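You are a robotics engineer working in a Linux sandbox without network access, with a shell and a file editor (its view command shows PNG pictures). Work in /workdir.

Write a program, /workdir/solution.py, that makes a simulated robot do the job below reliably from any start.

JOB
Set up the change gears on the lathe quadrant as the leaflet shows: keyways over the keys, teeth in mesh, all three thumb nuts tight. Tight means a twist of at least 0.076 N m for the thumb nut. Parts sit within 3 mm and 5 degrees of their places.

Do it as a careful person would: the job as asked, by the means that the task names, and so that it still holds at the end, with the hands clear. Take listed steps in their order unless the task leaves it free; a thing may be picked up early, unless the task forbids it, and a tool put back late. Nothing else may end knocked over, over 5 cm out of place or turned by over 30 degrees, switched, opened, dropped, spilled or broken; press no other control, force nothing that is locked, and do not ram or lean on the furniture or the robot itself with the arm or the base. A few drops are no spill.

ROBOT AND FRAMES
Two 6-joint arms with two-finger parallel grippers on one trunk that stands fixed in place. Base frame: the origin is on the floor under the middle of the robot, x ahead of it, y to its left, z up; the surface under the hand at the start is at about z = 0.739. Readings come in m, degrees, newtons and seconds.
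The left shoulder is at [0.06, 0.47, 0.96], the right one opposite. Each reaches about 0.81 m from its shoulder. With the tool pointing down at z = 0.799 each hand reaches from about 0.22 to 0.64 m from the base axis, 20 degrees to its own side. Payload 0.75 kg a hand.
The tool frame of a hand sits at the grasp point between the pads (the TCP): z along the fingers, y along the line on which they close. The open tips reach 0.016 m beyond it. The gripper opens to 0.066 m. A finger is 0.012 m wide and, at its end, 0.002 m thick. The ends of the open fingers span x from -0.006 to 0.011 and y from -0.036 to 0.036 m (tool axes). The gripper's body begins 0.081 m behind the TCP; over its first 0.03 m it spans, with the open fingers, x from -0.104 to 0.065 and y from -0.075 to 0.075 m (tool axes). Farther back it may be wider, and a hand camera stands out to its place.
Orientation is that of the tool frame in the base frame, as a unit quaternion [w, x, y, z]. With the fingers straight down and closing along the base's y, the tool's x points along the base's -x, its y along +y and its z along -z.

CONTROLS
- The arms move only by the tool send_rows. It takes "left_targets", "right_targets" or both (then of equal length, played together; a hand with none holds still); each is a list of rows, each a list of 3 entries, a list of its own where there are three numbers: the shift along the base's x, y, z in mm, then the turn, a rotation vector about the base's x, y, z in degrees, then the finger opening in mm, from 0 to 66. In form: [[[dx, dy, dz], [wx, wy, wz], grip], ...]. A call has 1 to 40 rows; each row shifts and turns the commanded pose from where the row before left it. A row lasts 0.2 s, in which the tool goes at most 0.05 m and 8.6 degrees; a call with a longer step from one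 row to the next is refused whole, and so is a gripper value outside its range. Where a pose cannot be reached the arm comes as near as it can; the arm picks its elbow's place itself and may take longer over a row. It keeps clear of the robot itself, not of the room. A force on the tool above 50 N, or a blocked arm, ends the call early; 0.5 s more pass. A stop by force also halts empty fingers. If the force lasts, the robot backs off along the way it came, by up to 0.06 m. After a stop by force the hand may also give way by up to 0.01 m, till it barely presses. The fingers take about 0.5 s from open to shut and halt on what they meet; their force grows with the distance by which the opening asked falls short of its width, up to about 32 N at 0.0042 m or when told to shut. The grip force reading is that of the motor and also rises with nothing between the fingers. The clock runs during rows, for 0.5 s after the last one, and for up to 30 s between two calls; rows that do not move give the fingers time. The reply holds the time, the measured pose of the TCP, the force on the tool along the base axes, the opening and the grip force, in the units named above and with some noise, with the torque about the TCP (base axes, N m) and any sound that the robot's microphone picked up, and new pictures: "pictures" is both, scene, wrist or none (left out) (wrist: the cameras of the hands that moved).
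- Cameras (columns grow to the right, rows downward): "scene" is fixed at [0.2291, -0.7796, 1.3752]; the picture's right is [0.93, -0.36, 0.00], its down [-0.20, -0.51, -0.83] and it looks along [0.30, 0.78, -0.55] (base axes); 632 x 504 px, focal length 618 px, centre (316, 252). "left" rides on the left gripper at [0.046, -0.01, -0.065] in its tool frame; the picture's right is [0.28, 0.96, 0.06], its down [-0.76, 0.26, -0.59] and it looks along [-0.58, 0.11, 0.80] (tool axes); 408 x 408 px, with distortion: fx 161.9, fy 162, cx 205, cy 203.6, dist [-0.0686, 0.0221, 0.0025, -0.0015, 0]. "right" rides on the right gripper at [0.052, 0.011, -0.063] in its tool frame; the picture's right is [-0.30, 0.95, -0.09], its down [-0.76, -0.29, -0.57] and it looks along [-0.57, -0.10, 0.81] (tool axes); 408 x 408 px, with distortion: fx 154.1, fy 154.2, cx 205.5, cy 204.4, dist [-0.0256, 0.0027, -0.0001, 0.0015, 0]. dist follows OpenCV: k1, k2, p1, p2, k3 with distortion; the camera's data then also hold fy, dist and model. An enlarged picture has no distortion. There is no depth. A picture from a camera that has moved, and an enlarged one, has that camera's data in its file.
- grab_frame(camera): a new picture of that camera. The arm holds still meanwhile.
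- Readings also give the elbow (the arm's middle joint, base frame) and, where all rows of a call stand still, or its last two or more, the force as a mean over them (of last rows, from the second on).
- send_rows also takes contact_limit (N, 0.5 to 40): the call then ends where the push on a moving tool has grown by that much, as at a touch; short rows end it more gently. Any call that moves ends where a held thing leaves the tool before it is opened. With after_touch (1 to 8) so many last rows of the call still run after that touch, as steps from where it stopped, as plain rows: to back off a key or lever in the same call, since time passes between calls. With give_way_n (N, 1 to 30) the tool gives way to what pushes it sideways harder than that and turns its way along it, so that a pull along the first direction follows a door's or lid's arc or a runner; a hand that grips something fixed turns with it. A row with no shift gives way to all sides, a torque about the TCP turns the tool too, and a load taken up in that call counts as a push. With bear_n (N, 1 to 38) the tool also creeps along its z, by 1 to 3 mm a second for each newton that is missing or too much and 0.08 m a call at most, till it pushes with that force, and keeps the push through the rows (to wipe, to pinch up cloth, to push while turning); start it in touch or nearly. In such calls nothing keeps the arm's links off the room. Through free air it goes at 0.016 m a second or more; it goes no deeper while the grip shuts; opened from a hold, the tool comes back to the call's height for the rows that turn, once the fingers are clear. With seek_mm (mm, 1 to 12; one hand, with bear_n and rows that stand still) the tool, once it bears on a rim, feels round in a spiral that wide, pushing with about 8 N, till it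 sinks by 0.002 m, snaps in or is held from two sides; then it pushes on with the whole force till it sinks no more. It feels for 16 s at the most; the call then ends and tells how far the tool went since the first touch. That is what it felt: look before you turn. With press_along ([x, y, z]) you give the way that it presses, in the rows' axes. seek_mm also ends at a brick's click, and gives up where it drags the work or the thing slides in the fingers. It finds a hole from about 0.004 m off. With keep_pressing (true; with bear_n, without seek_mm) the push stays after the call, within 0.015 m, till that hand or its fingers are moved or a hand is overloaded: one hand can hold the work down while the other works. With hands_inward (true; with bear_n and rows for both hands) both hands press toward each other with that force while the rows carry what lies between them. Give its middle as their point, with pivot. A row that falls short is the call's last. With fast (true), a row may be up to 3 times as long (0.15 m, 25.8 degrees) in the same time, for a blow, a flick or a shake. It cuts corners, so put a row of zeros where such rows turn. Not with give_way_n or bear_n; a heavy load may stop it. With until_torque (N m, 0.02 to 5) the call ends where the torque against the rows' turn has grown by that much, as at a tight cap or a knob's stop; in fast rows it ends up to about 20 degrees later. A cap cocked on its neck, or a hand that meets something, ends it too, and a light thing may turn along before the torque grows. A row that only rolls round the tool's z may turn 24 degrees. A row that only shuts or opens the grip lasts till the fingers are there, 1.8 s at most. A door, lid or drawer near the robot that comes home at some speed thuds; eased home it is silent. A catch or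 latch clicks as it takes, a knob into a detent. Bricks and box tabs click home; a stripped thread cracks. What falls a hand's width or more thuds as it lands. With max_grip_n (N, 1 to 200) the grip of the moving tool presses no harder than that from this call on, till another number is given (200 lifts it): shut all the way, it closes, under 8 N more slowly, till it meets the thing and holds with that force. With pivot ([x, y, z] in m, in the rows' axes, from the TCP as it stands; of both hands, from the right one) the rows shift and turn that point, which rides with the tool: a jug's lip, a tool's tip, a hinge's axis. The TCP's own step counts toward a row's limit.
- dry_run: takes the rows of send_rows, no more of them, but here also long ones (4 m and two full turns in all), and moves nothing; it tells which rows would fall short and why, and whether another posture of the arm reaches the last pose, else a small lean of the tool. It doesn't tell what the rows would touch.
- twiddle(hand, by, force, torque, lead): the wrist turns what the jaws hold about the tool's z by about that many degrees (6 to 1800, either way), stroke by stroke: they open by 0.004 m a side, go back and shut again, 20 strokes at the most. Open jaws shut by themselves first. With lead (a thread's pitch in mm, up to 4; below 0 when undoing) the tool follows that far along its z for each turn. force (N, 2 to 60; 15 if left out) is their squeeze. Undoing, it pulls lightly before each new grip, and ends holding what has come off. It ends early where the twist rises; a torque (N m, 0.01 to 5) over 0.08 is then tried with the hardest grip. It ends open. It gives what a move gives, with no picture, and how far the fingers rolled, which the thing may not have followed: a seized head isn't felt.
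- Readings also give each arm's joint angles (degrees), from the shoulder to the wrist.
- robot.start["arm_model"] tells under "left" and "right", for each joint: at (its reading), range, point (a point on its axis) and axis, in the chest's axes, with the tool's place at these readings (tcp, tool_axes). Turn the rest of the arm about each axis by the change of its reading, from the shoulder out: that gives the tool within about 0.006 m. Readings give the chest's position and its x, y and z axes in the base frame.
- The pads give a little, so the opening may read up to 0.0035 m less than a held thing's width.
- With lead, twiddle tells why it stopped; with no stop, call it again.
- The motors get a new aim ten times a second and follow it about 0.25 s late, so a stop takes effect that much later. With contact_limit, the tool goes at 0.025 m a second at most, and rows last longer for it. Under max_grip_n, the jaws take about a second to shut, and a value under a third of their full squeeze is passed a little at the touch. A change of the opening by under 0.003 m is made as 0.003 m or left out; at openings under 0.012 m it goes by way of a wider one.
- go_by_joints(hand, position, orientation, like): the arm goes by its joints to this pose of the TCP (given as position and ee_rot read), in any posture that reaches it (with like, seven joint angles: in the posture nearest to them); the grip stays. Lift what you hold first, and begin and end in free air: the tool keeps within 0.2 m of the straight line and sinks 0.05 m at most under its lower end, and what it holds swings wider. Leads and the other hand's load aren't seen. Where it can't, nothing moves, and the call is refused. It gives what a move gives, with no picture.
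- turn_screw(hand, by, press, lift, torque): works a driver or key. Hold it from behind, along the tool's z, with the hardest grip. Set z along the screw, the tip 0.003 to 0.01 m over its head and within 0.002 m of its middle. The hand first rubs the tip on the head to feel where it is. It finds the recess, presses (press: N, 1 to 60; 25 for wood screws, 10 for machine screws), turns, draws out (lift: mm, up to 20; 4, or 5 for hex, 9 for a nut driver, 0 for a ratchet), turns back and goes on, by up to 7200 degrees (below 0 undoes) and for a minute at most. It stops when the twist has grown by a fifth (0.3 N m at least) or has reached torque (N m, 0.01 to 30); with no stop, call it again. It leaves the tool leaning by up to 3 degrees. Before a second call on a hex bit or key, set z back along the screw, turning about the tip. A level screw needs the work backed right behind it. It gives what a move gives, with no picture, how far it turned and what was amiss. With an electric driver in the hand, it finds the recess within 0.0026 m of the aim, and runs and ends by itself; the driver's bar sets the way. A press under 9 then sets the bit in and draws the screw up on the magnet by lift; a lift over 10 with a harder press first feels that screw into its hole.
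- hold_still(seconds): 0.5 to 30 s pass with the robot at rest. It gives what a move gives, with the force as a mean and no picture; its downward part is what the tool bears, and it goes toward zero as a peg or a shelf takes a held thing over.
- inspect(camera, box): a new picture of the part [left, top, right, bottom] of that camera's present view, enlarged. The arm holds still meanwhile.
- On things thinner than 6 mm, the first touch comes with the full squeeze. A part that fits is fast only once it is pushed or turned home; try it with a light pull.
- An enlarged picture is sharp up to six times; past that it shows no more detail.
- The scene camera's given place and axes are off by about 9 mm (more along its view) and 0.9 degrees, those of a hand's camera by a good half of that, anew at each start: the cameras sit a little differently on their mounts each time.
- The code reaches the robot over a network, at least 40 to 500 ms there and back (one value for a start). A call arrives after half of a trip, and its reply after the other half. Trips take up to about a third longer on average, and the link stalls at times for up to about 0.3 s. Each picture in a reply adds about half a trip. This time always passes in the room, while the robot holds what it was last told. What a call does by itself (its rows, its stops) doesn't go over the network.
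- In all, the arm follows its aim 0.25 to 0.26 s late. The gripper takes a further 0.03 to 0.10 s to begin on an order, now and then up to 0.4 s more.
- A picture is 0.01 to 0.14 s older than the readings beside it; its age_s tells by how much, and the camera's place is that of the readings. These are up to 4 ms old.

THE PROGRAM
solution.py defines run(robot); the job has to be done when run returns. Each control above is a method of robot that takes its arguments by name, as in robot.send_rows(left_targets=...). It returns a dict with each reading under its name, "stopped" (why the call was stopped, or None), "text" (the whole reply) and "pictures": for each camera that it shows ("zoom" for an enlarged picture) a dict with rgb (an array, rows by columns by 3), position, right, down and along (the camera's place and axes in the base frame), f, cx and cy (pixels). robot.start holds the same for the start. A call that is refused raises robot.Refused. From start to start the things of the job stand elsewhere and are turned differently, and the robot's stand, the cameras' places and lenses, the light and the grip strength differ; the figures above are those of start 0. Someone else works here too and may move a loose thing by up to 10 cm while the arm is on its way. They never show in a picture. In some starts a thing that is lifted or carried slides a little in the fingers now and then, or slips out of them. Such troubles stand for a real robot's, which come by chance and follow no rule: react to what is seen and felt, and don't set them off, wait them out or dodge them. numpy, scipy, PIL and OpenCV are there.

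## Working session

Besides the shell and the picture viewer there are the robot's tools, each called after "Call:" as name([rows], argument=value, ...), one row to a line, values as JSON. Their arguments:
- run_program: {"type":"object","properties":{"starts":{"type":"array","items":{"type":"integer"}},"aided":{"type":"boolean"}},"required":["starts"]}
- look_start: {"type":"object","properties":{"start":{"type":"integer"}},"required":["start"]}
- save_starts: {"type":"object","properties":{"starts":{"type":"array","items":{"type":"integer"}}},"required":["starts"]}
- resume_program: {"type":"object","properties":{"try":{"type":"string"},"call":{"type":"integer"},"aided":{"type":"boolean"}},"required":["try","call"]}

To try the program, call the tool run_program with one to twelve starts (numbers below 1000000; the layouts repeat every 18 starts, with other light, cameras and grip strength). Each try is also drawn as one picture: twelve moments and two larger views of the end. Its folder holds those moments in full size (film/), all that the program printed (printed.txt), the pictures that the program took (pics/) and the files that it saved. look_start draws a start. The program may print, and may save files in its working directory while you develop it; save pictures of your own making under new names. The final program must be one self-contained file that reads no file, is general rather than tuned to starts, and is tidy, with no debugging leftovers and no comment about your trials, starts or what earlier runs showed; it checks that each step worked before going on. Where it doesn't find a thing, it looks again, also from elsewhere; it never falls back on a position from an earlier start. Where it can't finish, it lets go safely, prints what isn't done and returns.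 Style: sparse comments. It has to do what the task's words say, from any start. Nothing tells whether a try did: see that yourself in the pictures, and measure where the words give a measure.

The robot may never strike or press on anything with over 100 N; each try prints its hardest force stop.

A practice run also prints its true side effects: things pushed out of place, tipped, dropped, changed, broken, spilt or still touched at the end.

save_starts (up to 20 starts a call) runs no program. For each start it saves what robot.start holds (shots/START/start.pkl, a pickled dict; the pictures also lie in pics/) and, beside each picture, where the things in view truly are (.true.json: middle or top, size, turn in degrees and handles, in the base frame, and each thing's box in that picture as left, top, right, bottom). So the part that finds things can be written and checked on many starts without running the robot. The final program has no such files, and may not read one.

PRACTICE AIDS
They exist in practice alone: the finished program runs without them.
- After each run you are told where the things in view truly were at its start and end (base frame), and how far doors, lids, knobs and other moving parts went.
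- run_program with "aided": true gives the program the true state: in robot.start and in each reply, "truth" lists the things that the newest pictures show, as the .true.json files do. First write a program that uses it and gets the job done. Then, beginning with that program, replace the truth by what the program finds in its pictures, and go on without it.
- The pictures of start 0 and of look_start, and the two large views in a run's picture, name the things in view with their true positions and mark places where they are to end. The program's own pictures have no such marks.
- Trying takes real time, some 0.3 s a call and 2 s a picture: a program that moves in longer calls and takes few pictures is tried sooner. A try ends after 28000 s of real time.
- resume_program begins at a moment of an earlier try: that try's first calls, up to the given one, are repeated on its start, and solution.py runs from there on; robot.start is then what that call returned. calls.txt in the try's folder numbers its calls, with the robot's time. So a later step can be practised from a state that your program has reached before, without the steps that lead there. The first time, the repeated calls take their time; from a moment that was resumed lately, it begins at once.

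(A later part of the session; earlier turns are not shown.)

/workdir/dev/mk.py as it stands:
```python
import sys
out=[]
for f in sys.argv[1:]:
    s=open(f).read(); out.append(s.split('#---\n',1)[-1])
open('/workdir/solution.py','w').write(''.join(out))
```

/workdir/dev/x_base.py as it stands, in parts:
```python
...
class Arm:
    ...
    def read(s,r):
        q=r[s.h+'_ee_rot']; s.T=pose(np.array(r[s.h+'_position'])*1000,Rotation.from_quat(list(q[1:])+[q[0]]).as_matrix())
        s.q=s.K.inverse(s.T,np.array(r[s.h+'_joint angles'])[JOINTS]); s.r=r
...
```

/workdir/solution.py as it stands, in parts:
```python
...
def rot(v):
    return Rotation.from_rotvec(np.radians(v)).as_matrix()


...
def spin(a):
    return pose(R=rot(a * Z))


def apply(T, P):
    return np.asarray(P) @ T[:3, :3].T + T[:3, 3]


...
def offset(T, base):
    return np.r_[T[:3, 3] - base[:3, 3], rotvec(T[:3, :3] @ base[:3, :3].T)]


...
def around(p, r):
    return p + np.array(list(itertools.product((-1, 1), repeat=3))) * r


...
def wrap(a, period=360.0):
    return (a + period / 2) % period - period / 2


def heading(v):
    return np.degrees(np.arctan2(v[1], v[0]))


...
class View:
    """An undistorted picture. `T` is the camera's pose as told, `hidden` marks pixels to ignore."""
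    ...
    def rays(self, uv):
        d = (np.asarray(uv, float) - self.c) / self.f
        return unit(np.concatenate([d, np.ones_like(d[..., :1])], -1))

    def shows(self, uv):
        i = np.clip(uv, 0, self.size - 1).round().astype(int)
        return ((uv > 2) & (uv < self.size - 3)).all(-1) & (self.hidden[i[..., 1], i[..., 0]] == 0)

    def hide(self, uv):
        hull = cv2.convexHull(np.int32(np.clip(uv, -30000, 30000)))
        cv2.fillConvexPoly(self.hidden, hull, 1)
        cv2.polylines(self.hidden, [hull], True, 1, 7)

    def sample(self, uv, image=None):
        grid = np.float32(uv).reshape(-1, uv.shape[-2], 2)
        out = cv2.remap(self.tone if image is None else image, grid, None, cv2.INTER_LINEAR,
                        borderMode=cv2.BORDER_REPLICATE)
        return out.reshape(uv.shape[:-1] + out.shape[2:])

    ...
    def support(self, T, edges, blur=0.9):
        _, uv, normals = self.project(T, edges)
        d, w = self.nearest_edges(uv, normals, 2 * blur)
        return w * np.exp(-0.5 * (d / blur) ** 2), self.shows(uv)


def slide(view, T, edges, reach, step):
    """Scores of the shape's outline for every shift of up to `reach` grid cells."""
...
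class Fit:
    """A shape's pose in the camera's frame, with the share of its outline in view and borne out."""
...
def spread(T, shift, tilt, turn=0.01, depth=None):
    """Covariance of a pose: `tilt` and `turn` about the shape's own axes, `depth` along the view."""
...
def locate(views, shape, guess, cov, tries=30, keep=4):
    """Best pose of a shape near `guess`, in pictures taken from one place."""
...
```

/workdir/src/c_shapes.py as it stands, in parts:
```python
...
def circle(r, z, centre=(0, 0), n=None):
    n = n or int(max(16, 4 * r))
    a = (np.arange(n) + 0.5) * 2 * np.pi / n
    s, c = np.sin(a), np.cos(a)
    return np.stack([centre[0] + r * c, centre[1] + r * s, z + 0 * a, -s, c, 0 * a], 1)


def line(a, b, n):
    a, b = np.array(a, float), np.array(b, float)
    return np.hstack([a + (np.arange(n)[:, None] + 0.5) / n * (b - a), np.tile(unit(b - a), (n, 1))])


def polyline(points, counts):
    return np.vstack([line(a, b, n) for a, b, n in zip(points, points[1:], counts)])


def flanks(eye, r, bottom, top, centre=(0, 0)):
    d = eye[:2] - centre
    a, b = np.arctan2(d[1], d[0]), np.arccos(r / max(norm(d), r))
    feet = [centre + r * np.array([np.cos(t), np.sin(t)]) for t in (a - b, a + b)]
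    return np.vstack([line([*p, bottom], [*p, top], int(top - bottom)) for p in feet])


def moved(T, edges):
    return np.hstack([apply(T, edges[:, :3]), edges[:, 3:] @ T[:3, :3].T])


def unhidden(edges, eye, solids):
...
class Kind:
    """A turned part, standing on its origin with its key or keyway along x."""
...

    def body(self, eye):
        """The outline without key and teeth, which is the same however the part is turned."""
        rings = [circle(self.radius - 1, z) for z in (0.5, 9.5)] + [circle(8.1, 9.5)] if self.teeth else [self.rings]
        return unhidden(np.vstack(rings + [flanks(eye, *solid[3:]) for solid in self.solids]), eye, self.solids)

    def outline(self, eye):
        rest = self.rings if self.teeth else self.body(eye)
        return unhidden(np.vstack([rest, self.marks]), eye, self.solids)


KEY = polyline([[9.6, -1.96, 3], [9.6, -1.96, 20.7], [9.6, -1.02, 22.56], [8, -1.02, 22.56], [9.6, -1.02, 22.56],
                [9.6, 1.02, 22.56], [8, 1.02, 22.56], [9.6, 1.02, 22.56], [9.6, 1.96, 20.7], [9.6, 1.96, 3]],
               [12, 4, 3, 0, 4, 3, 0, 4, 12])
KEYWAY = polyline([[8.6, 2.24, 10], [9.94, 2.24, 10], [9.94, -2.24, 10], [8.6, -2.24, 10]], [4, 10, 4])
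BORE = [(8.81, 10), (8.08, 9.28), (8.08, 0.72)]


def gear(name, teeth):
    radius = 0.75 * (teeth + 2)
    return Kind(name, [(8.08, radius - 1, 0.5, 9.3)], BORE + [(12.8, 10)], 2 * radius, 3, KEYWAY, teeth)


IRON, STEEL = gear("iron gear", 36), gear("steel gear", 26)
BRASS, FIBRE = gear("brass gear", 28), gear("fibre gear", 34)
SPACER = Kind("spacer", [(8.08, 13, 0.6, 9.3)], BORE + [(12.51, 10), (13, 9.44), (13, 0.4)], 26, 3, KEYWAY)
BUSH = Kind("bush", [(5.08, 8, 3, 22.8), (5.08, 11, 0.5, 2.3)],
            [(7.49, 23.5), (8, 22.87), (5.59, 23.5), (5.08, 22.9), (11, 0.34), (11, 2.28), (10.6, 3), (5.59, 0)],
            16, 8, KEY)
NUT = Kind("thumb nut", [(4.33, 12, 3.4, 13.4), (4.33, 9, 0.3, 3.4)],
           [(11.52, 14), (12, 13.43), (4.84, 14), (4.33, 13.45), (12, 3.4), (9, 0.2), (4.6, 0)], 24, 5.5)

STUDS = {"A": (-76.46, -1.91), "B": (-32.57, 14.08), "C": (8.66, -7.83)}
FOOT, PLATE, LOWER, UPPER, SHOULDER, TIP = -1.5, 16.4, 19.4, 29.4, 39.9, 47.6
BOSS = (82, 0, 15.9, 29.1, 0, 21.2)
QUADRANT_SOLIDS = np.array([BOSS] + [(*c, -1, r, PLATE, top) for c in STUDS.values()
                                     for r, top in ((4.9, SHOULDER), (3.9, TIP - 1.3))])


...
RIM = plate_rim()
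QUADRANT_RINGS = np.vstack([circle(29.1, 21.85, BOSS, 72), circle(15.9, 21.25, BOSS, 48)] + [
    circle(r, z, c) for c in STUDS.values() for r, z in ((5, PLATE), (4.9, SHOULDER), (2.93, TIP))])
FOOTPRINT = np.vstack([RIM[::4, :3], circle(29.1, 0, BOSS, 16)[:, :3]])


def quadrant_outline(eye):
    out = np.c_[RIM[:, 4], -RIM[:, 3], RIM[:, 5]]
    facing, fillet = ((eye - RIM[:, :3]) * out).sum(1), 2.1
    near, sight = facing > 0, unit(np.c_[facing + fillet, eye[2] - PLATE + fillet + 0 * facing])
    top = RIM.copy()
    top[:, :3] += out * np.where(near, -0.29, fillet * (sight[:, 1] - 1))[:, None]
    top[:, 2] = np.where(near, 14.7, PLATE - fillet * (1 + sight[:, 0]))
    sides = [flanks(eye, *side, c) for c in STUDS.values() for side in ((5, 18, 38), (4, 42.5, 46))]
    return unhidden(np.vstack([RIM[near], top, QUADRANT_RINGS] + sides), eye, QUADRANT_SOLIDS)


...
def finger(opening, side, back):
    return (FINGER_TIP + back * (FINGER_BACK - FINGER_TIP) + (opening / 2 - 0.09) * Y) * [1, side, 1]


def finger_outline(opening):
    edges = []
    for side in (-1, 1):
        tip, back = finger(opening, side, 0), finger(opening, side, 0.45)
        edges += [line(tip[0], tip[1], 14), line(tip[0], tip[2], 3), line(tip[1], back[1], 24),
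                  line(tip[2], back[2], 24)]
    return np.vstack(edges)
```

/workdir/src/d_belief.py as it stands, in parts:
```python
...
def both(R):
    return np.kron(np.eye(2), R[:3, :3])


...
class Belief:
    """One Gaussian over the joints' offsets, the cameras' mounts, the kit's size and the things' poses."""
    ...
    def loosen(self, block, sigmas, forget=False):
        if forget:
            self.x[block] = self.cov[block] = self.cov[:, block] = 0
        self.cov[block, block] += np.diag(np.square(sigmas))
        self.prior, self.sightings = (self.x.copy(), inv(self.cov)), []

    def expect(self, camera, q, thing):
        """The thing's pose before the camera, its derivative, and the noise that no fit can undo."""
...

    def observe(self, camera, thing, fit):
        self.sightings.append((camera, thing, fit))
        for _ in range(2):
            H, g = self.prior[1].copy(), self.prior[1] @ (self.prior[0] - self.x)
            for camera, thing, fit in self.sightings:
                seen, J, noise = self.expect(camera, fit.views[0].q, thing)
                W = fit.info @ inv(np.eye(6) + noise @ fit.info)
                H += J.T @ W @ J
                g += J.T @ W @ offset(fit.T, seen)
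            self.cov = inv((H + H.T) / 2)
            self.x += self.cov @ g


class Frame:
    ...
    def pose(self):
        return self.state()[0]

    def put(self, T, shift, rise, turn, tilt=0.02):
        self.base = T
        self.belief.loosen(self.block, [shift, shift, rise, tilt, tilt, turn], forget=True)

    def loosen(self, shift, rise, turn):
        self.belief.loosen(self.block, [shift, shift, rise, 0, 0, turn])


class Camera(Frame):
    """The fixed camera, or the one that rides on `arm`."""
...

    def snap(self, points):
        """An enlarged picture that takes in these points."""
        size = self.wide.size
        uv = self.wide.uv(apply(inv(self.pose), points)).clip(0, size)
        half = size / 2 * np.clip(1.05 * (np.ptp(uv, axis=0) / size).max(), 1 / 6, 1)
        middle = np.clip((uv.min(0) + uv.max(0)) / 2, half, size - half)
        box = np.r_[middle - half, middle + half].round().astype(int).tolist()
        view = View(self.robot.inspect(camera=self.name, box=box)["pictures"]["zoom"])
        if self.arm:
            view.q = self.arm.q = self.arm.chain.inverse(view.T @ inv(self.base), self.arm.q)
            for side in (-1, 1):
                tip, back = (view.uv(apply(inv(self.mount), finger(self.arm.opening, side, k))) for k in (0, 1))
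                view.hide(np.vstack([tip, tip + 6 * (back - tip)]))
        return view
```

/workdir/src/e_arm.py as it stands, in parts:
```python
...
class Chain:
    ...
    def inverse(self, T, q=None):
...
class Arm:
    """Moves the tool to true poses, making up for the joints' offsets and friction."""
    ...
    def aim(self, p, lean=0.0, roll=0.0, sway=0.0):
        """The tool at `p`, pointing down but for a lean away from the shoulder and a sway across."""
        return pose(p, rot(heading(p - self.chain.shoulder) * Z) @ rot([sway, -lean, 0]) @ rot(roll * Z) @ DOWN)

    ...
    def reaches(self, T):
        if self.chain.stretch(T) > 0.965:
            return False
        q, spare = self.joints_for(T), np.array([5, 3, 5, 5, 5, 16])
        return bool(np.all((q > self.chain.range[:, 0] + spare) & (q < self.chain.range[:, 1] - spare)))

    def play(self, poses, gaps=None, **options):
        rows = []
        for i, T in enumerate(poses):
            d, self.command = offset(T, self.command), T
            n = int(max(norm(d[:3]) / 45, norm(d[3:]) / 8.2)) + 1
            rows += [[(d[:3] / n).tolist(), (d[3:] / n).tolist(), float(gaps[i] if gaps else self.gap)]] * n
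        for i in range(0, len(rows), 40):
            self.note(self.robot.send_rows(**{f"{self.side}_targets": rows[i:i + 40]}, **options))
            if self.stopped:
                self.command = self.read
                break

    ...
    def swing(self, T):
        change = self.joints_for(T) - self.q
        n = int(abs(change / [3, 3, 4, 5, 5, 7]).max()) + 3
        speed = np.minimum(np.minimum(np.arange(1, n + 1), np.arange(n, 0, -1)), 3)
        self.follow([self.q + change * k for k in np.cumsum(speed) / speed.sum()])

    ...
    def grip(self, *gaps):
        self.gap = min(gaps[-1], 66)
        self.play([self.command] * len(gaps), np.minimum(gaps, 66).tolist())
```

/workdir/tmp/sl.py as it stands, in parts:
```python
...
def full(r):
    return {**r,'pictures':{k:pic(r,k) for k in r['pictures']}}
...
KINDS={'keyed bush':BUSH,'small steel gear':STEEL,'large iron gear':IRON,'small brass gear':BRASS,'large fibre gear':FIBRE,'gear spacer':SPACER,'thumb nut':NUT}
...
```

```bash
cd /workdir
python3 - <<'E'
p='src/c_shapes.py'; s=open(p).read()
s=s.replace("""NUT = Kind("thumb nut", [(4.33, 12, 3.4, 13.4), (4.33, 9, 0.3, 3.4)],
           [(11.52, 14), (12, 13.43), (4.84, 14), (4.33, 13.45), (12, 3.4), (9, 0.2), (4.6, 0)], 24, 5.5)
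""","""NUT = Kind("thumb nut", [(4.33, 12, 3.3, 13.4), (4.33, 10.2, 0.3, 3.3)],
           [(11.52, 14), (12, 13.43), (4.84, 14), (4.33, 13.45), (12, 3.3), (10.2, 0.3), (4.6, 0)], 24, 5.5)
BOSS = Kind("boss", [(15.9, 29.1, 0, 21.2)], [(29.1, 21.85), (15.9, 21.25)], 58.2, 0)
GEARS = [IRON, STEEL, BRASS, FIBRE]
""")
s=s.replace("""BOSS = (82, 0, 15.9, 29.1, 0, 21.2)
QUADRANT_SOLIDS = np.array([BOSS] + [(*c, -1, r, PLATE, top) for c in STUDS.values()
                                     for r, top in ((4.9, SHOULDER), (3.9, TIP - 1.3))])
""","""BOSS_AT = 82 * X
STUD_SOLIDS = np.array([(*c, -1, r, PLATE, top) for c in STUDS.values() for r, top in ((4.9, SHOULDER), (3.9, 46.3))])
STUD_RINGS = np.vstack([circle(r, z, c) for c in STUDS.values() for r, z in ((5, PLATE), (4.9, SHOULDER), (2.93, TIP))])
""")
s=s.replace("""QUADRANT_RINGS = np.vstack([circle(29.1, 21.85, BOSS, 72), circle(15.9, 21.25, BOSS, 48)] + [
    circle(r, z, c) for c in STUDS.values() for r, z in ((5, PLATE), (4.9, SHOULDER), (2.93, TIP))])
FOOTPRINT = np.vstack([RIM[::4, :3], circle(29.1, 0, BOSS, 16)[:, :3]])


def quadrant_outline(eye):""","""FOOTPRINT = np.vstack([RIM[::4, :3], circle(BOSS.radius, 0, BOSS_AT, 16)[:, :3]])


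def plate_outline(eye):""")
s=s.replace("""    return unhidden(np.vstack([RIM[near], top, QUADRANT_RINGS] + sides), eye, QUADRANT_SOLIDS)""","""    return np.vstack([RIM[near], top, STUD_RINGS] + sides)""")
s=s.replace("""    n = n or int(max(16, 4 * r))""","""    n = n or int(np.clip(4 * r, 16, 72))""")
a=s.index("    def body(self, eye):"); b=s.index("KEY = polyline")
s=s[:a]+'''    def body(self, eye):
        """The edges that look the same however the part is turned about its axis."""
        sides = [] if self.teeth else [flanks(eye, *solid[3:]) for solid in self.solids]
        return unhidden(np.vstack([self.rings] + sides), eye, self.solids)

    def outline(self, eye):
        return np.vstack([self.body(eye), unhidden(self.marks, eye, self.solids)])

    def sketch(self, eye):
        """The part as it looks from afar, where teeth blur into a disc."""
        if not self.teeth:
            return self.body(eye)
        r = self.radius - 1
        edges = [circle(r, 0.5), circle(r, 9.5), circle(8.1, 9.5), flanks(eye, r, 0.5, 9.5)]
        return unhidden(np.vstack(edges), eye, self.solids)

    def stances(self, tilt):
        """The part resting with this tilt, facing every way."""
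        c, s = abs(np.cos(np.radians(tilt))), np.sin(np.radians(tilt))
        T = pose((self.radius * s + self.height / 2 * c) * Z, rot(tilt * Y)) @ pose(-self.height / 2 * Z)
        return [spin(a) @ T for a in range(0, 360, 30 if s > 0.1 else 360)]


'''+s[b:]
a=s.index("KEY = polyline"); b=s.index("KEYWAY = ")
s=s[:a]+'''KEY = np.vstack([polyline([[9.6, 1.96, 3], [9.6, 1.96, 20.7], [9.6, 1.02, 22.56], [9.6, 0, 22.56]], [8, 4, 3]),
                 line([8, 1.02, 22.56], [9.6, 1.02, 22.56], 3), line([8, 1.96, 20.7], [9.6, 1.96, 20.7], 3),
                 polyline([[8, 1.96, 3], [9.6, 1.96, 3], [9.6, 0, 3]], [2, 3])])
KEY = np.vstack([KEY, KEY * [1, -1, 1, 1, -1, 1]])
'''+s[b:]
open(p,'w').write(s)

p='src/d_belief.py'; s=open(p).read()
s=s.replace("""    def observe(self, camera, thing, fit):
""","""    def predict(self, camera, q, thing):
        seen, J, noise = self.expect(camera, q, thing)
        return seen, J @ self.cov @ J.T + noise

    def observe(self, camera, thing, fit):
""")
a=s.index("    def snap(self, points):")
s=s[:a]+'''    def to_view(self, T):
        """A pose of the base frame as the camera sees it, shrunk to the kit's nominal size."""
        T = inv(self.pose) @ T
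        return pose(T[:3, 3] / self.belief.scale, T)

    def to_base(self, T):
        return self.pose @ pose(T[:3, 3] * self.belief.scale, T)

    def snap(self, points, margin=0.0):
        """An enlarged picture that takes in these points."""
        size, P = self.wide.size, apply(inv(self.pose), points)
        uv = self.wide.uv(np.vstack([P + (X + Y) * margin, P - (X + Y) * margin])).clip(0, size)
        half = size / 2 * np.clip(1.05 * (np.ptp(uv, axis=0) / size).max(), 1 / 6, 1)
        middle = np.clip((uv.min(0) + uv.max(0)) / 2, half, size - half)
        box = np.r_[middle - half, middle + half].round().astype(int).tolist()
        view = View(self.robot.inspect(camera=self.name, box=box)["pictures"]["zoom"])
        if self.arm:
            view.q = self.arm.q = self.arm.chain.inverse(view.T @ inv(self.base), self.arm.q)
            for side in (-1, 1):
                tip, back = (view.uv(apply(inv(self.mount), finger(self.arm.opening, side, k))) for k in (0, 1))
                view.hide(np.vstack([tip, tip + 6 * (back - tip)]))
        return view
'''
open(p,'w').write(s)

p='src/e_arm.py'; s=open(p).read()
s=s.replace('''    def play(self, poses''','''    def facing(self, p, distance, lean=0, roll=0, sway=0):
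        """A pose within reach in which the fingers point at `p` from that distance."""
        poses = [self.aim(p, a, roll, sway) @ pose(-distance * Z) for a in range(lean, 56, 5)]
        return next((T for T in poses if self.reaches(T)), poses[-1])

    def play(self, poses''')
open(p,'w').write(s)
E
cat > src/f_bench.py <<'E'
from e_arm import *
#---


# ---------------------------------------------------------------- finding the things on the table

TABLE, BOARD, PEG = 739, 12, 20
KIT = [BUSH] * 3 + GEARS + [SPACER] * 2 + [NUT] * 3
PATCHES = list(itertools.product((170, 390, 610), (-440, -220, 0, 220, 440)))
CELL = 4
CELLS = np.stack(np.meshgrid(np.arange(160, 760, CELL), np.arange(-640, 640, CELL), indexing="ij"), -1)


class Part(Frame):
    """`place` is "table", "hand", "stud" or, as long as it is not known, None."""
    blur = 0.008

    def __init__(self, belief, kind):
        super().__init__(belief)
        self.kind, self.place, self.key_known = kind, None, False
        self.points = np.vstack([circle(kind.radius, z, n=16)[:, :3] for z in (0, kind.height)])

    def outline(self, eye):
        return self.kind.outline(eye) if self.key_known or self.kind.teeth else self.kind.body(eye)

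    @property
    def middle(self):
        return apply(self.pose, self.kind.height / 2 * Z)


class Quadrant(Frame):
    """The plate with all that has been fitted to it."""
    points = np.vstack([FOOTPRINT, FOOTPRINT + 22 * Z, STUD_RINGS[:, :3]])

    def __init__(self, belief):
        super().__init__(belief)
        self.fitted = [(BOSS, BOSS_AT)]

    def seat(self, stud, z, turn=0.0):
        return self.pose @ pose(np.r_[STUDS[stud], z] * self.belief.scale) @ spin(turn)

    @property
    def solids(self):
        return np.vstack([STUD_SOLIDS] + [kind.solids + [x, y, 0, 0, z, z] for kind, (x, y, z) in self.fitted])

    def outline(self, eye):
        edges = [plate_outline(eye)] + [moved(pose(p), kind.body(eye - p)) for kind, p in self.fitted]
        return unhidden(np.vstack(edges), eye, self.solids)


def scan(camera, view, centre, radius, kind, tilt):
    """Likely poses of such a part in a square of the table, with their scores."""
    C, scale, found = camera.pose, camera.belief.scale, []
    n = int(22 * radius / norm(C[:3, 3] - centre)) + 1
    for cell in itertools.product((2 * np.arange(n) + 1 - n) * radius / n, repeat=2):
        P = apply(inv(C), centre + [*cell, 0])
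        uv, pixels = view.uv(P), 1.45 * radius / n * view.f / max(P[2], 1)
        if P[2] < 50 or (uv < -pixels).any() or (uv > view.size + pixels).any():
            continue
        step = max(2, round((2.4 if kind.teeth else 1) * view.f / norm(C[:3, 3] - centre)))
        reach = int(pixels / step) + 1
        for stance in kind.stances(tilt):
            p = centre + [*cell, 0] + stance[:3, 3] * scale
            T = pose(apply(inv(C), p) / scale, inv(C) @ stance)
            edges = kind.sketch(inv(T)[:3, 3])
            _, score, _, at = cv2.minMaxLoc(slide(view, T, edges[::1 + len(edges) // 160], reach, step))
            ray = C[:3, :3] @ view.rays(view.uv(T[:3, 3]) + (np.array(at) - reach) * step)
            found.append((score, pose(C[:3, 3] + ray * (p[2] - C[2, 3]) / ray[2], stance)))
    return sorted(found, key=lambda f: -f[0])


def distinct(points, distance):
    kept = []
    for p in points:
        if all(norm(p - other) > distance for other in kept):
            kept.append(p)
    return kept


def likeness(kind, fit):
    """Above 0.42 where the fit shows a part of this kind. Gears are told apart by their teeth."""
    if not kind.teeth:
        return fit.score * min(fit.seen / 0.6, 1)
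    hits, shown = fit.views[0].support(fit.T, kind.marks[len(kind.key):])
    return 0.09 + hits.sum() / max(shown.sum(), 40)


def key_evidence(kind, fit, turns):
    """How well the picture shows the key or keyway at each of these turns of the fitted part."""
    scores = []
    for T in (fit.T @ spin(a) for a in turns):
        edges = unhidden(kind.key, inv(T)[:3, 3], kind.solids)
        hits, shown = fit.views[0].support(T, edges) if len(edges) else (0, 0)
        scores.append(np.sum(hits - 0.3 * shown))
    return np.array(scores)


class Bench:
    """The robot's picture of the table."""

    def __init__(self, robot):
        self.belief = Belief()
        self.arms = [Arm(robot, side, self.belief) for side in ("left", "right")]
        self.scene = Camera(robot, "scene", self.belief)
        self.quadrant = Quadrant(self.belief)
        self.parts = [Part(self.belief, kind) for kind in KIT]
        self.overviews = [self.scene.wide]

    @property
    def table(self):
        return self.quadrant.pose[2, 3] + FOOT

    def look(self, camera, thing, tries=12):
        """Measures the thing where it is expected. Gives the fit, or None if it is not there."""
        _, cov = self.belief.predict(camera, None, thing)
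        margin = 3 + 3 * np.sqrt(min(cov[0, 0], cov[1, 1]))
        view = camera.snap(apply(thing.pose, thing.points * self.belief.scale), margin)
        guess, cov = self.belief.predict(camera, view.q, thing)
        fit = locate([view], thing.outline, guess, 1.5 * cov + spread(guess, 1, 0.5, 0.5), tries)
        score = fit.score * min(fit.seen / 0.2, 1) if thing is self.quadrant else likeness(thing.kind, fit)
        trace("look", camera, thing, fit, score, guess)
        if score < 0.42:
            return None
        self.belief.observe(camera, thing, fit)
        return fit

    def find_quadrant(self, camera, centre, radius):
        centre, found = np.r_[centre, TABLE], []
        view = camera.snap(around(centre, [radius + 30, radius + 30, 20]))
        for boss in distinct([T[:3, 3] for _, T in scan(camera, view, centre, radius, BOSS, 0)], 30)[:4]:
            for turn in range(0, 360, 4):
                T = camera.to_view(pose(boss) @ spin(turn) @ pose(-BOSS_AT * self.belief.scale))
                found.append((slide(view, T, self.quadrant.outline(inv(T)[:3, 3])[::3], 3, 4).max(), T))
        found.sort(key=lambda f: -f[0])
        fits = [locate([view], self.quadrant.outline, T, spread(T, 6, 2, 3, 0.05 * norm(T[:3, 3])), 40)
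                for _, T in found[:4]]
        best = max(fits, key=lambda fit: fit.merit, default=None)
        if not best or best.score < 0.35:
            return False
        T, eye = camera.to_base(best.T), camera.pose[:3, 3]
        p = eye + (T[:3, 3] - eye) * (TABLE - eye[2]) / (T[2, 3] - eye[2])
        self.quadrant.put(pose(p, spin(heading(T[:3, 0]))), 20, 9, 5)
        self.belief.observe(camera, self.quadrant, best)
        return self.look(camera, self.quadrant) is not None

    def identify(self, camera, spot, kinds):
        """Fits each kind in each stance to an enlarged picture of the spot. Gives the best."""
        view, results = camera.snap([spot + 8 * Z], 48), []
        for kind in kinds:
            for tilt in (0, 30, 60, 90, 180) if kind in (BUSH, NUT) else (0,):
                for _, T in scan(camera, view, spot, 12, kind, tilt)[:1 + (tilt == 90)]:
                    T = camera.to_view(T)
                    cov = spread(T, 1.5, 10 if tilt % 180 else 1, 4, 12)
                    fit = locate([view], kind.outline if kind.teeth else kind.body, T, cov, 20, 2)
                    results.append((likeness(kind, fit), kind, tilt, fit))
        return max(results, key=lambda r: r[0] + (r[0] > 0.42 and r[1] in GEARS), default=(0,))

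    def search(self, camera, patches, radius=110):
        """Looks for the parts whose place is not known."""
        missing, proposals = [part.kind for part in self.parts if not part.place], {}
        for patch in patches:
            centre = np.r_[patch, self.table + BOARD]
            view = camera.snap(around(centre, [radius + 25, radius + 25, 20]))
            for kind in dict.fromkeys(missing):
                for tilt in (0, 80) if kind in (BUSH, NUT) else (0,):
                    proposals.setdefault((kind, tilt), []).extend(scan(camera, view, centre, radius, kind, tilt))
        spots = []
        for (kind, tilt), found in proposals.items():
            found.sort(key=lambda f: -f[0])
            places = distinct([np.r_[apply(T, kind.height / 2 * Z)[:2], centre[2]] for _, T in found[:80]], 20)
            spots += [(i + tilt, p) for i, p in enumerate(places[:missing.count(kind) + 12])]
        for spot in distinct([p for _, p in sorted(spots, key=lambda s: s[0])], 10):
            missing = {part.kind: part for part in self.parts if not part.place}
            if not missing or self.explained(camera, spot + 8 * Z):
                continue
            score, *result = self.identify(camera, spot, GEARS + [kind for kind in missing if not kind.teeth])
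            trace("identify", camera, spot, score, *result)
            if score > 0.42 and result[0] in missing:
                kind, tilt, fit = result
                T, part = camera.to_base(fit.T), missing[kind]
                if not self.explained(camera, apply(T, kind.height / 2 * Z)):
                    eye = camera.pose[:3, 3]
                    rest = self.table + kind.stances(tilt)[0][2, 3] + (BOARD / 2 if kind in (BUSH, NUT) else PEG)
                    part.put(pose(eye + (T[:3, 3] - eye) * (rest - eye[2]) / (T[2, 3] - eye[2]), T), 20, 7, 5, 5)
                    self.belief.observe(camera, part, fit)
                    part.place, part.key_known = "table", False

    def explained(self, camera, p):
        """Whether the camera sees something known in that direction."""
        eye, scale = camera.pose[:3, 3], self.belief.scale
        known = [(part.middle, part.kind.radius) for part in self.parts if part.place == "table"]
        known += [(apply(self.quadrant.pose, (at + kind.height / 2 * Z) * scale), kind.radius)
                  for kind, at in self.quadrant.fitted]
        return any(norm(eye + (p - eye) * (c[2] - eye[2]) / (p[2] - eye[2]) - c) < r * scale + 3 for c, r in known)

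    def bare_table(self):
        """Which cells have shown the colour that surrounds the quadrant."""
        C, bare = inv(self.scene.pose), np.zeros(CELLS.shape[:2], bool)
        ground = np.dstack([CELLS, np.full(bare.shape, self.table)])
        for view in self.overviews:
            ring = view.uv(apply(C @ self.quadrant.pose, FOOTPRINT * [1.15, 1.7, 1]))
            colour, uv = np.median(view.sample(ring), axis=0), view.uv(apply(C, ground))
            bare |= view.shows(uv) & (norm((view.sample(uv) - colour) * [0.1, 1, 0.5], axis=2) < 0.17)
        return bare

    def see_fingers(self, arm):
        for gap in (30, 66):
            arm.grip(gap, gap)
            edges = finger_outline(arm.opening)
            view = arm.camera.snap(apply(arm.pose, edges[:, :3]), 8)
            view.hidden[:] = 0
            guess, cov = self.belief.predict(arm.camera, view.q, arm)
            fit = locate([view], lambda eye: edges, guess, cov + spread(guess, 1, 0.3, 0.3), 60)
            trace("look", arm.camera, arm, fit, fit.score, guess)
            if fit.score > 0.4:
                self.belief.observe(arm.camera, arm, fit)

    def calibrate(self, arm, stations):
        """Looks at the quadrant in several postures, which tells where the hand truly is."""
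        seen = 0
        for distance, lean, roll, sway in stations:
            arm.swing(arm.facing(self.quadrant.seat("B", PLATE)[:3, 3], distance, lean, roll, sway))
            seen += self.look(arm.camera, self.quadrant, 80) is not None
        return seen > len(stations) / 2
E
cat > dev/rec.py <<'E'
#---


import pickle,time,os,traceback
cv2.setNumThreads(1)
np.set_printoptions(precision=2,suppress=True,linewidth=220,legacy='1.25')
_f=open('out.txt','w'); _log=open('log.pkl','wb'); RB=None
def say(*a): print(RB.n if RB else 0,*[f'{x:.2f}' if isinstance(x,(float,np.floating)) else x for x in a],file=_f,flush=True)
def _slim(r):
    r=dict(r); r.pop('text',None)
    if r.get('pictures'): r['pictures']={k:{**p,'rgb':cv2.imencode('.jpg',p['rgb'],[1,96,cv2.IMWRITE_JPEG_SAMPLING_FACTOR,cv2.IMWRITE_JPEG_SAMPLING_FACTOR_444])[1]} for k,p in r['pictures'].items()}
    return r
def keep(*a): pickle.dump(a,_log); _log.flush()
class Rec:
    def __init__(s,robot):
        global RB; RB=s; s.r=robot; s.start=robot.start; s.Refused=robot.Refused; s.n=0; s.truth=robot.start.get('truth',[]); s.last=robot.start; keep('start',0,{},_slim(robot.start))
    def __getattr__(s,n):
        def f(**k):
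            r=getattr(s.r,n)(**k); s.n+=1; keep(n,s.n,k,_slim(r)); s.last=r
            if r.get('pictures') and 'truth' in r: s.truth=r['truth']
            for p in (r.get('pictures') or {}).values(): p['n']=s.n
            odd=[l for l in r['text'].split('\n') if not l.startswith(('left','right','chest','clock'))]
            if odd and n=='send_rows': say('TEXT',odd)
            return r
        return f
_vi=View.__init__
def _vinit(s,p): _vi(s,p); s.n=p.get('n',0)
View.__init__=_vinit
_fi=Fit.__init__
def _finit(s,views,edges,T,info): _fi(s,views,edges,T,info); s.edges=edges
Fit.__init__=_finit
def tpose(t): return pose([t['centre'][0]*1000,t['centre'][1]*1000,t['foot_top_z'][0]*1000],rot(t['yaw']*Z))
def nameof(t): return getattr(getattr(t,'kind',None),'name',None) or getattr(t,'name',None) or getattr(t,'side','quadrant')
def terr(name,T):
    c=[t for t in RB.truth if name in t['name']]
    if not c: return ''
    t=min(c,key=lambda t:norm((tpose(t)-T)[:3,3])); return np.r_[(T-tpose(t))[:3,3],wrap(heading(T[:3,0])-t['yaw'])].round(1)
def keepfit(name,fit,score): keep('fit',fit.views[0].n,{},dict(name=name,T=fit.T,edges=np.float32(fit.edges),score=score,info=fit.info,hidden=cv2.imencode('.png',fit.views[0].hidden)[1]))
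def trace(what,*a):
    if what=='look':
        cam,thing,fit,score,guess=a; keepfit(nameof(thing),fit,score)
        say('look',cam.name,nameof(thing),score,'seen',fit.seen,'inn',(both(cam.pose)@offset(fit.T,guess)).round(1),'err',terr(nameof(thing),cam.to_base(fit.T)))
    elif what=='identify':
        if len(a)>3:
            cam,spot,score,kind,tilt,fit=a; keepfit('id '+kind.name,fit,score); say('id',cam.name,spot.round(),score,kind.name,tilt,terr(kind.name,cam.to_base(fit.T)))
    else: say(what,*a)
E
cat > dev/y2.py <<'E'
#---
def run(robot):
    b=Bench(Rec(robot)); t0=time.time()
    for a in b.arms: a.swing(a.aim(np.array([110,a.sign*190,1000.])))
    b.overviews.append(View(RB.grab_frame(camera='scene')['pictures']['scene'])); TR=RB.truth
    say('quad',b.find_quadrant(b.scene,(500,0),230),b.belief.scale,time.time()-t0)
    b.search(b.scene,PATCHES)
    say('missing',[p.kind.name for p in b.parts if not p.place],time.time()-t0)
    for a in b.arms:
        a.swing(a.facing(b.quadrant.pose[:3,3],170,20))
        b.see_fingers(a)
        say(b.calibrate(a,[(170,20,0,0),(120,10,45,0),(150,35,-45,15),(110,10,0,-15),(200,10,-20,0)]),a.offsets,b.belief.x[a.camera.block],b.belief.scale,TR[0]['size'][0]/.222,b.table,TR[0]['foot_top_z'])
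        b.overviews.append(View(RB.grab_frame(camera='scene')['pictures']['scene']))
        for p in b.parts:
            if p.place and p.middle[1]*a.sign>0:
                a.swing(a.facing(p.middle,85)); p.loosen(2,1,2)
                f=b.look(a.camera,p,30)
        a.swing(a.aim(np.array([260,a.sign*400,950.])))
    RB.truth=TR
    for p in b.parts: say(p.kind.name,terr(p.kind.name,p.pose))
    keep('map',0,{},dict(bare=b.bare_table(),Q=b.quadrant.pose,s=b.belief.scale,parts=[(p.kind.name,p.pose) for p in b.parts],C=b.scene.pose))
    say('time',time.time()-t0)
E
python3 dev/mk.py src/[a-f]_*.py dev/rec.py dev/y2.py && python3 -m py_compile solution.py; df -h /workdir | tail -1; du -sh runs
```

```text
/dev/vda        252G  2.3G   79G   3% /
776M	runs
```

Call:
run_program(starts=[0,12], aided=true)

```text
start 0: the program ran to its end; ended at 165 s after 116 calls; force stops 0; side effects: none; picture: runs/022_start0/film.png
truly, at the start (base frame, m): lathe quadrant middle [0.55, 0.023, 0.765], turned -81.0 degrees; keyed bush middle [0.62, 0.425, 0.763], turned -94.0 degrees; keyed bush middle [0.436, 0.304, 0.763], turned 60.0 degrees; keyed bush middle [0.465, 0.25, 0.763], turned 175.0 degrees; small steel gear middle [0.619, -0.295, 0.764], turned -100.0 degrees; large iron gear middle [0.626, -0.396, 0.764], turned 123.0 degrees; small brass gear middle [0.617, 0.378, 0.764], turned -93.0 degrees; large fibre gear middle [0.617, 0.278, 0.764], turned -58.0 degrees; gear spacer middle [0.537, 0.328, 0.764], turned 180.0 degrees; gear spacer middle [0.542, -0.351, 0.764], turned -176.0 degrees; thumb nut middle [0.462, -0.278, 0.758], turned -136.0 degrees; thumb nut middle [0.627, -0.218, 0.746], turned -31.0 degrees; thumb nut middle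 [0.471, -0.201, 0.746], turned -59.0 degrees; gear parts board middle [0.547, 0.328, 0.751], turned -90.0 degrees; gear parts board middle [0.552, -0.35, 0.751], turned -86.0 degrees
truly, at the end (base frame, m): lathe quadrant middle [0.55, 0.023, 0.765], turned -81.0 degrees; keyed bush middle [0.62, 0.425, 0.763], turned -94.0 degrees; keyed bush middle [0.436, 0.304, 0.763], turned 60.0 degrees; keyed bush middle [0.465, 0.25, 0.763], turned 175.0 degrees; small steel gear middle [0.619, -0.295, 0.764], turned -100.0 degrees; large iron gear middle [0.626, -0.396, 0.764], turned 123.0 degrees; small brass gear middle [0.617, 0.378, 0.764], turned -93.0 degrees; large fibre gear middle [0.617, 0.278, 0.764], turned -58.0 degrees; gear spacer middle [0.537, 0.328, 0.764], turned 180.0 degrees; gear spacer middle [0.542, -0.351, 0.764], turned -176.0 degrees; thumb nut middle [0.462, -0.278, 0.758], turned -136.0 degrees; thumb nut middle [0.627, -0.218, 0.746], turned -31.0 degrees; thumb nut middle [0.471, -0.201, 0.746], turned -59.0 degrees; gear parts board middle [0.552, -0.35, 0.751], turned -86.0 degrees; gear parts board middle [0.547, 0.328, 0.751], turned -90.0 degrees; brown postal box left side middle [0.369, -0.757, 0.74], turned to 0.0 degrees (shut 90.0, open 0.0)
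truly, parts that move: brown postal box left lid wing turns from 90 (shut) to 0 (open) degrees: 0 at the start, 0 to 0 on the way, 0 at the end; brown postal box left side turns from 90 (shut) to 0 (open) degrees: 0 at the start, 0 to 0 on the way, 0 at the end

start 12: the program ran to its end; ended at 151 s after 91 calls; force stops 0; side effects: none; picture: runs/022_start12/film.png
truly, at the start (base frame, m): lathe quadrant middle [0.56, -0.066, 0.757], turned -82.0 degrees; keyed bush middle [0.47, 0.257, 0.756], turned 134.0 degrees; keyed bush middle [0.438, 0.045, 0.743], turned -23.0 degrees; keyed bush middle [0.42, 0.189, 0.756], turned 12.0 degrees; small steel gear middle [0.673, -0.343, 0.757], turned 151.0 degrees; large iron gear middle [0.675, -0.446, 0.757], turned -39.0 degrees; small brass gear middle [0.607, 0.263, 0.757], turned 58.0 degrees; large fibre gear middle [0.586, 0.161, 0.757], turned -71.0 degrees; gear spacer middle [0.515, 0.228, 0.757], turned -68.0 degrees; gear spacer middle [0.591, -0.396, 0.757], turned 56.0 degrees; thumb nut middle [0.51, -0.346, 0.751], turned -157.0 degrees; thumb nut middle [0.44, -0.177, 0.738], turned -153.0 degrees; thumb nut middle [0.439, -0.344, 0.743], turned -112.0 degrees; gear parts board middle [0.602, -0.396, 0.743], turned -89.0 degrees; gear parts board middle [0.526, 0.226, 0.743], turned -101.0 degrees
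truly, at the end (base frame, m): lathe quadrant middle [0.56, -0.066, 0.757], turned -82.0 degrees; keyed bush middle [0.47, 0.257, 0.756], turned 134.0 degrees; keyed bush middle [0.438, 0.045, 0.743], turned -23.0 degrees; keyed bush middle [0.42, 0.189, 0.756], turned 12.0 degrees; small steel gear middle [0.673, -0.343, 0.757], turned 151.0 degrees; large iron gear middle [0.675, -0.446, 0.757], turned -39.0 degrees; small brass gear middle [0.607, 0.263, 0.757], turned 58.0 degrees; large fibre gear middle [0.586, 0.161, 0.757], turned -71.0 degrees; gear spacer middle [0.515, 0.228, 0.757], turned -68.0 degrees; gear spacer middle [0.591, -0.396, 0.757], turned 56.0 degrees; thumb nut middle [0.51, -0.346, 0.751], turned -157.0 degrees; thumb nut middle [0.44, -0.177, 0.738], turned -153.0 degrees; thumb nut middle [0.439, -0.344, 0.743], turned -112.0 degrees; gear parts board middle [0.526, 0.226, 0.743], turned -101.0 degrees; gear parts board middle [0.602, -0.396, 0.743], turned -89.0 degrees
truly, parts that move: brown postal box left lid wing turns from 90 (shut) to 0 (open) degrees: 0 at the start, 0 to 0 on the way, 0 at the end
```

```bash
cd /workdir && cat runs/022_start0/out.txt | sed 's/  */ /g'; grep -v " look \| id " runs/022_start12/out.txt| sed 's/  */ /g'; ls runs/022_start0; du -sh runs/022_start0/*
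```

```text
5 look scene quadrant 0.75 seen 1.00 inn [ 0.3 1.1 -0.7 0. 0.1 0.2] err [-7.8 12.2 0.1 0.1]
5 quad True 1.04 6.95
21 id scene [456. 256. 750.] 0.60 bush 0 [ -7.3 10.1 -2.3 -175. ]
22 id scene [611. 300. 750.] 0.51 fibre gear 0 [ -2.7 27.7 -12.5 63.7]
23 id scene [ 618. -274. 750.] 0.81 steel gear 0 [-2.7 18.7 -5.7 97.7]
24 id scene [ 541. -330. 750.] 0.68 spacer 0 [ -5.1 14.4 0.9 176. ]
25 id scene [ 461. -200. 750.] 0.62 thumb nut 0 [-5.8 9.1 3.7 59. ]
26 id scene [427. 312. 750.] 0.60 bush 0 [ -8. 8.3 -1.5 -60. ]
27 id scene [ 622. -377. 750.] 0.76 iron gear 0 [ -8.7 13.5 4.4 -129.5]
28 id scene [612. 400. 750.] 0.56 brass gear 0 [ -4.4 25.5 -10.4 90.1]
29 id scene [531. 348. 750.] 0.63 spacer 0 [ -7.6 14.5 -5. 180. ]
30 id scene [ 457. -265. 750.] 0.63 thumb nut 0 [ -5.8 10.6 3.3 136. ]
31 id scene [610. 433. 750.] 0.55 brass gear 0 [ -4.5 25.4 -10.6 90.2]
32 id scene [ 615. -211. 750.] 0.57 thumb nut 0 [-10.3 8.1 6. 31. ]
33 id scene [ 95. 390. 750.] 0.32 bush 30 [-359.5 69. 4.2 0.4]
34 id scene [ 770. -107. 750.] 0.26 bush 90 [ 299.9 -352. 12. 35.6]
35 id scene [424. 291. 750.] 0.60 bush 0 [ -8.1 7.6 -1.5 -60. ]
36 id scene [ 75. 454. 750.] 0.38 bush 30 [-349. 142.4 6.8 29.9]
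37 id scene [422. 217. 750.] 0.33 bush 30 [-29.2 -56.3 4.7 -85. ]
38 id scene [456. 239. 750.] 0.61 bush 0 [ -8. 7.3 -0.6 -175. ]
39 id scene [749. 13. 750.] 0.34 bush 60 [ 304.3 -236.4 6. 68.3]
40 id scene [ 96. 317. 750.] 0.31 bush 30 [-352.8 38.7 7.7 29.9]
41 id scene [573. 36. 750.] 0.19 bush 60 [ 104. -226.2 8.7 -173.9]
42 id scene [ 81. 404. 750.] 0.40 bush 30 [-351.9 66.2 5.2 0.4]
43 id scene [757. -6. 750.] 0.35 bush 90 [ 302.7 -240.2 9. 59.6]
44 id scene [ 91. 356. 750.] 0.35 bush 30 [-354.1 44.8 5. 30. ]
45 id scene [ 60. 563. 750.] 0.37 bush 30 [-361.8 251.1 6.6 0.5]
46 id scene [563. 321. 750.] 0.29 bush 30 [ -28.8 -77.5 5.6 -176.3]
47 id scene [ 71. 445. 750.] 0.36 bush 30 [-348.7 139. 8.6 29.9]
48 id scene [ 76. 424. 750.] 0.36 bush 30 [-346.9 141.8 7. 29.9]
49 id scene [767. -90. 750.] 0.27 bush 30 [ 303.6 -309.7 6.2 34.9]
50 id scene [ 55. 577. 750.] 0.31 bush 30 [-372.9 253.5 6.7 0.3]
51 id scene [416. 334. 750.] 0.61 bush 0 [ -8. 7.9 -1.6 -60. ]
52 id scene [656. 415. 750.] 0.24 bush 30 [ 8.6 -45.1 4.5 -176. ]
53 id scene [ 58. 547. 750.] 0.37 bush 30 [-364.3 247.4 8.5 0.5]
54 id scene [507. 113. 750.] 0.26 bush 90 [ 22.2 -155.5 12.2 -83. ]
55 id scene [476. 258. 750.] 0.61 bush 0 [ -7.8 7.7 -0.9 -175. ]
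56 id scene [769. 201. 750.] 0.30 bush 60 [ 142.9 -224.7 7.4 -28.6]
57 id scene [772. 216. 750.] 0.29 bush 90 [ 143.1 -229.9 11.7 154.8]
58 id scene [ 89. 310. 750.] 0.45 bush 30 [-339.9 15.6 7.5 30. ]
58 missing [] 67.17
61 look left left 0.83 seen 1.00 inn [ 2.6 -0.6 -0.6 -0.1 0.1 -0.2] err 
63 look left left 0.84 seen 1.00 inn [ 0.1 -0. -0. -0. 0.1 -0.2] err 
65 look left quadrant 0.67 seen 0.82 inn [-2.1 -5.1 1.5 -3. 4.4 1.3] err [-10.2 3.8 3.8 1.5]
67 look left quadrant 0.75 seen 1.00 inn [ 0.6 -1.8 0.3 -0. 0.4 0.1] err [ 0.1 5.7 3. -0.3]
69 look left quadrant 0.75 seen 1.00 inn [1.5 0.4 0.2 0.2 0.1 0.1] err [ 5.8 6.7 2.2 -0.5]
71 look left quadrant 0.72 seen 0.83 inn [ 0.4 -0.3 -0.4 -0.1 0.3 0.1] err [ 4.6 5.5 1.3 -0.5]
73 look left quadrant 0.76 seen 0.94 inn [-0.2 0.4 0.7 -0.1 0.2 0. ] err [ 4.6 6.4 2.8 -0.6]
73 True [ 1.53 0.1 0.26 -5.46 -1.8 0.79] [ 2.2 -1.86 -1.16 -0.29 -0.2 -0.22] 1.05 1.05 739.12 [0.739, 0.791]
76 look left bush 0.09 seen 1.00 inn [ 0.5 8.4 -2.8 -0.1 -0. 0.2] err [-327.6 34.9 0.6 30.2]
78 look left bush 0.68 seen 1.00 inn [-3.3 -5.9 3.4 0. -0.1 -5.6] err [ 3.9 4.9 0. -65.6]
80 look left bush 0.69 seen 1.00 inn [-2.2 -5.5 3.5 0. 0. -5.2] err [ 4.9 5.6 -0.2 179.8]
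82 look left brass gear 0.86 seen 1.00 inn [-1.5 -1.2 0.4 0.2 0.2 0.2] err [ 4.5 5.5 -1.2 89.7]
84 look left fibre gear 0.83 seen 1.00 inn [-2.8 -6.3 3.5 0.1 -0.1 -0.1] err [ 4.5 5.2 -1. 63. ]
86 look left spacer 0.70 seen 1.00 inn [-1.3 -1.8 0.7 -0.2 0.4 -0.2] err [ 4.2 5.5 -1.2 179.8]
90 look right right 0.84 seen 1.00 inn [-3.4 2.9 7.4 0.4 -0.3 0.2] err 
92 look right right 0.82 seen 1.00 inn [ 0.1 0.1 0. 0.1 -0. 0.1] err 
94 look right quadrant 0.74 seen 1.00 inn [-6.2 -2.5 2.6 1.6 0.5 -2.1] err [-0.8 3.6 3.9 -2.6]
96 look right quadrant 0.71 seen 0.82 inn [-0. -0.6 -1. 0.2 -0.4 0.1] err [ 2. 1.5 0.1 -0.8]
98 look right quadrant 0.78 seen 0.97 inn [ 0.2 0. 0.1 0.1 -0.1 0.1] err [ 0.6 0.2 1.5 -0.9]
100 look right quadrant 0.74 seen 0.98 inn [-0.2 -0.1 -0.3 0.2 -0.3 0.1] err [-0.2 -0.4 1. -1. ]
102 look right quadrant 0.78 seen 1.00 inn [ 0.1 -0.2 0.5 -0. -0.2 -0.1] err [-0.3 -1.4 1.6 -1.1]
102 True [ 0.14 0.31 -0.5 -0.79 0.98 -1.32] [ 2.1 -4.3 6.39 0.04 0.53 0.12] 1.05 1.05 738.52 [0.739, 0.791]
105 look right iron gear 0.67 seen 1.00 inn [ 4.7 -0. -0.4 0.1 -0.3 -0.2] err [ -2.4 -1.2 1. -130.7]
107 look right steel gear 0.90 seen 1.00 inn [-0.2 -3.4 3.6 0.2 -0.1 -0.1] err [-1.3 -2. 0.1 96.7]
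109 look right spacer 0.68 seen 1.00 inn [ 1.9 -1.2 0.6 -0.1 0.2 -0.2] err [ -1.1 -1.4 0.3 175.7]
111 look right thumb nut 0.64 seen 1.00 inn [ 4.6 4.5 -5.2 0.6 -0.5 0. ] err [-0.4 -1.8 -0.3 31. ]
113 look right thumb nut 0.61 seen 1.00 inn [ 0.5 -2.6 1.6 0.2 -0. 0. ] err [ -1.4 -1.7 0.1 136. ]
115 look right thumb nut 0.61 seen 1.00 inn [ 1.7 2.4 -3.5 0.4 0.1 0.1] err [-0.7 -1.8 -0. 59.1]
116 bush [-332.9 21.4 2.8 30. ]
116 bush [ 2.1 -0.9 -0.8 -63.8]
116 bush [ 2.2 -0.6 -0.9 -178.8]
116 iron gear [ -2.6 -1.3 0.9 -130.6]
116 steel gear [-1.4 -2.2 0. 96.7]
116 brass gear [ 3.6 -3. -1.3 89.3]
116 fibre gear [ 2.3 -3.2 -1.3 62.6]
116 spacer [ 2.5 -1.8 -1.4 180. ]
116 spacer [ -1.4 -1.4 0.5 176. ]
116 thumb nut [-0.7 -1.9 0.2 31. ]
116 thumb nut [ -1.5 -1.7 0.2 136. ]
116 thumb nut [-0.8 -1.9 0.4 59. ]
116 time 133.20
5 quad True 1.05 7.33
33 missing [] 39.46
48 True [-0.08 -0.45 0.93 0.83 -2.84 -0.89] [ 1.01 1.83 7.91 -0. -0.3 -0.44] 1.05 1.05 731.06 [0.731, 0.783]
77 True [ 1.21 0.03 0.01 -3.82 -1.16 -1.76] [-3.08 -2.51 -0.16 0.21 -0.15 -0. ] 1.05 1.05 731.66 [0.731, 0.783]
91 bush [ 4.1 -0.9 1.2 -136.8]
91 bush [ 3.8 -0.7 1.6 -12.3]
91 bush [ 4.2 -1.7 2.6 22.9]
91 iron gear [ 3.1 -2.4 0.6 39.9]
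91 steel gear [ 3.5 -2.5 0.7 -152.4]
91 brass gear [ 4.6 -3. 0.5 -51.3]
91 fibre gear [ 4.6 -1.9 1. 73.6]
91 spacer [ 3.7 -2.9 0.1 -55.5]
91 spacer [ 4.7 -1.5 0.5 68. ]
91 thumb nut [-41.8 -12.3 17.2 157.4]
91 thumb nut [ 3. -2.9 1.3 157. ]
91 thumb nut [ 3.4 -3.3 1.9 153. ]
91 time 105.65
calls.txt
film
film.png
log.pkl
out.txt
pics
printed.txt
solution.py
4.0K	runs/022_start0/calls.txt
2.6M	runs/022_start0/film
1.2M	runs/022_start0/film.png
7.6M	runs/022_start0/log.pkl
8.0K	runs/022_start0/out.txt
28M	runs/022_start0/pics
0	runs/022_start0/printed.txt
44K	runs/022_start0/solution.py
```

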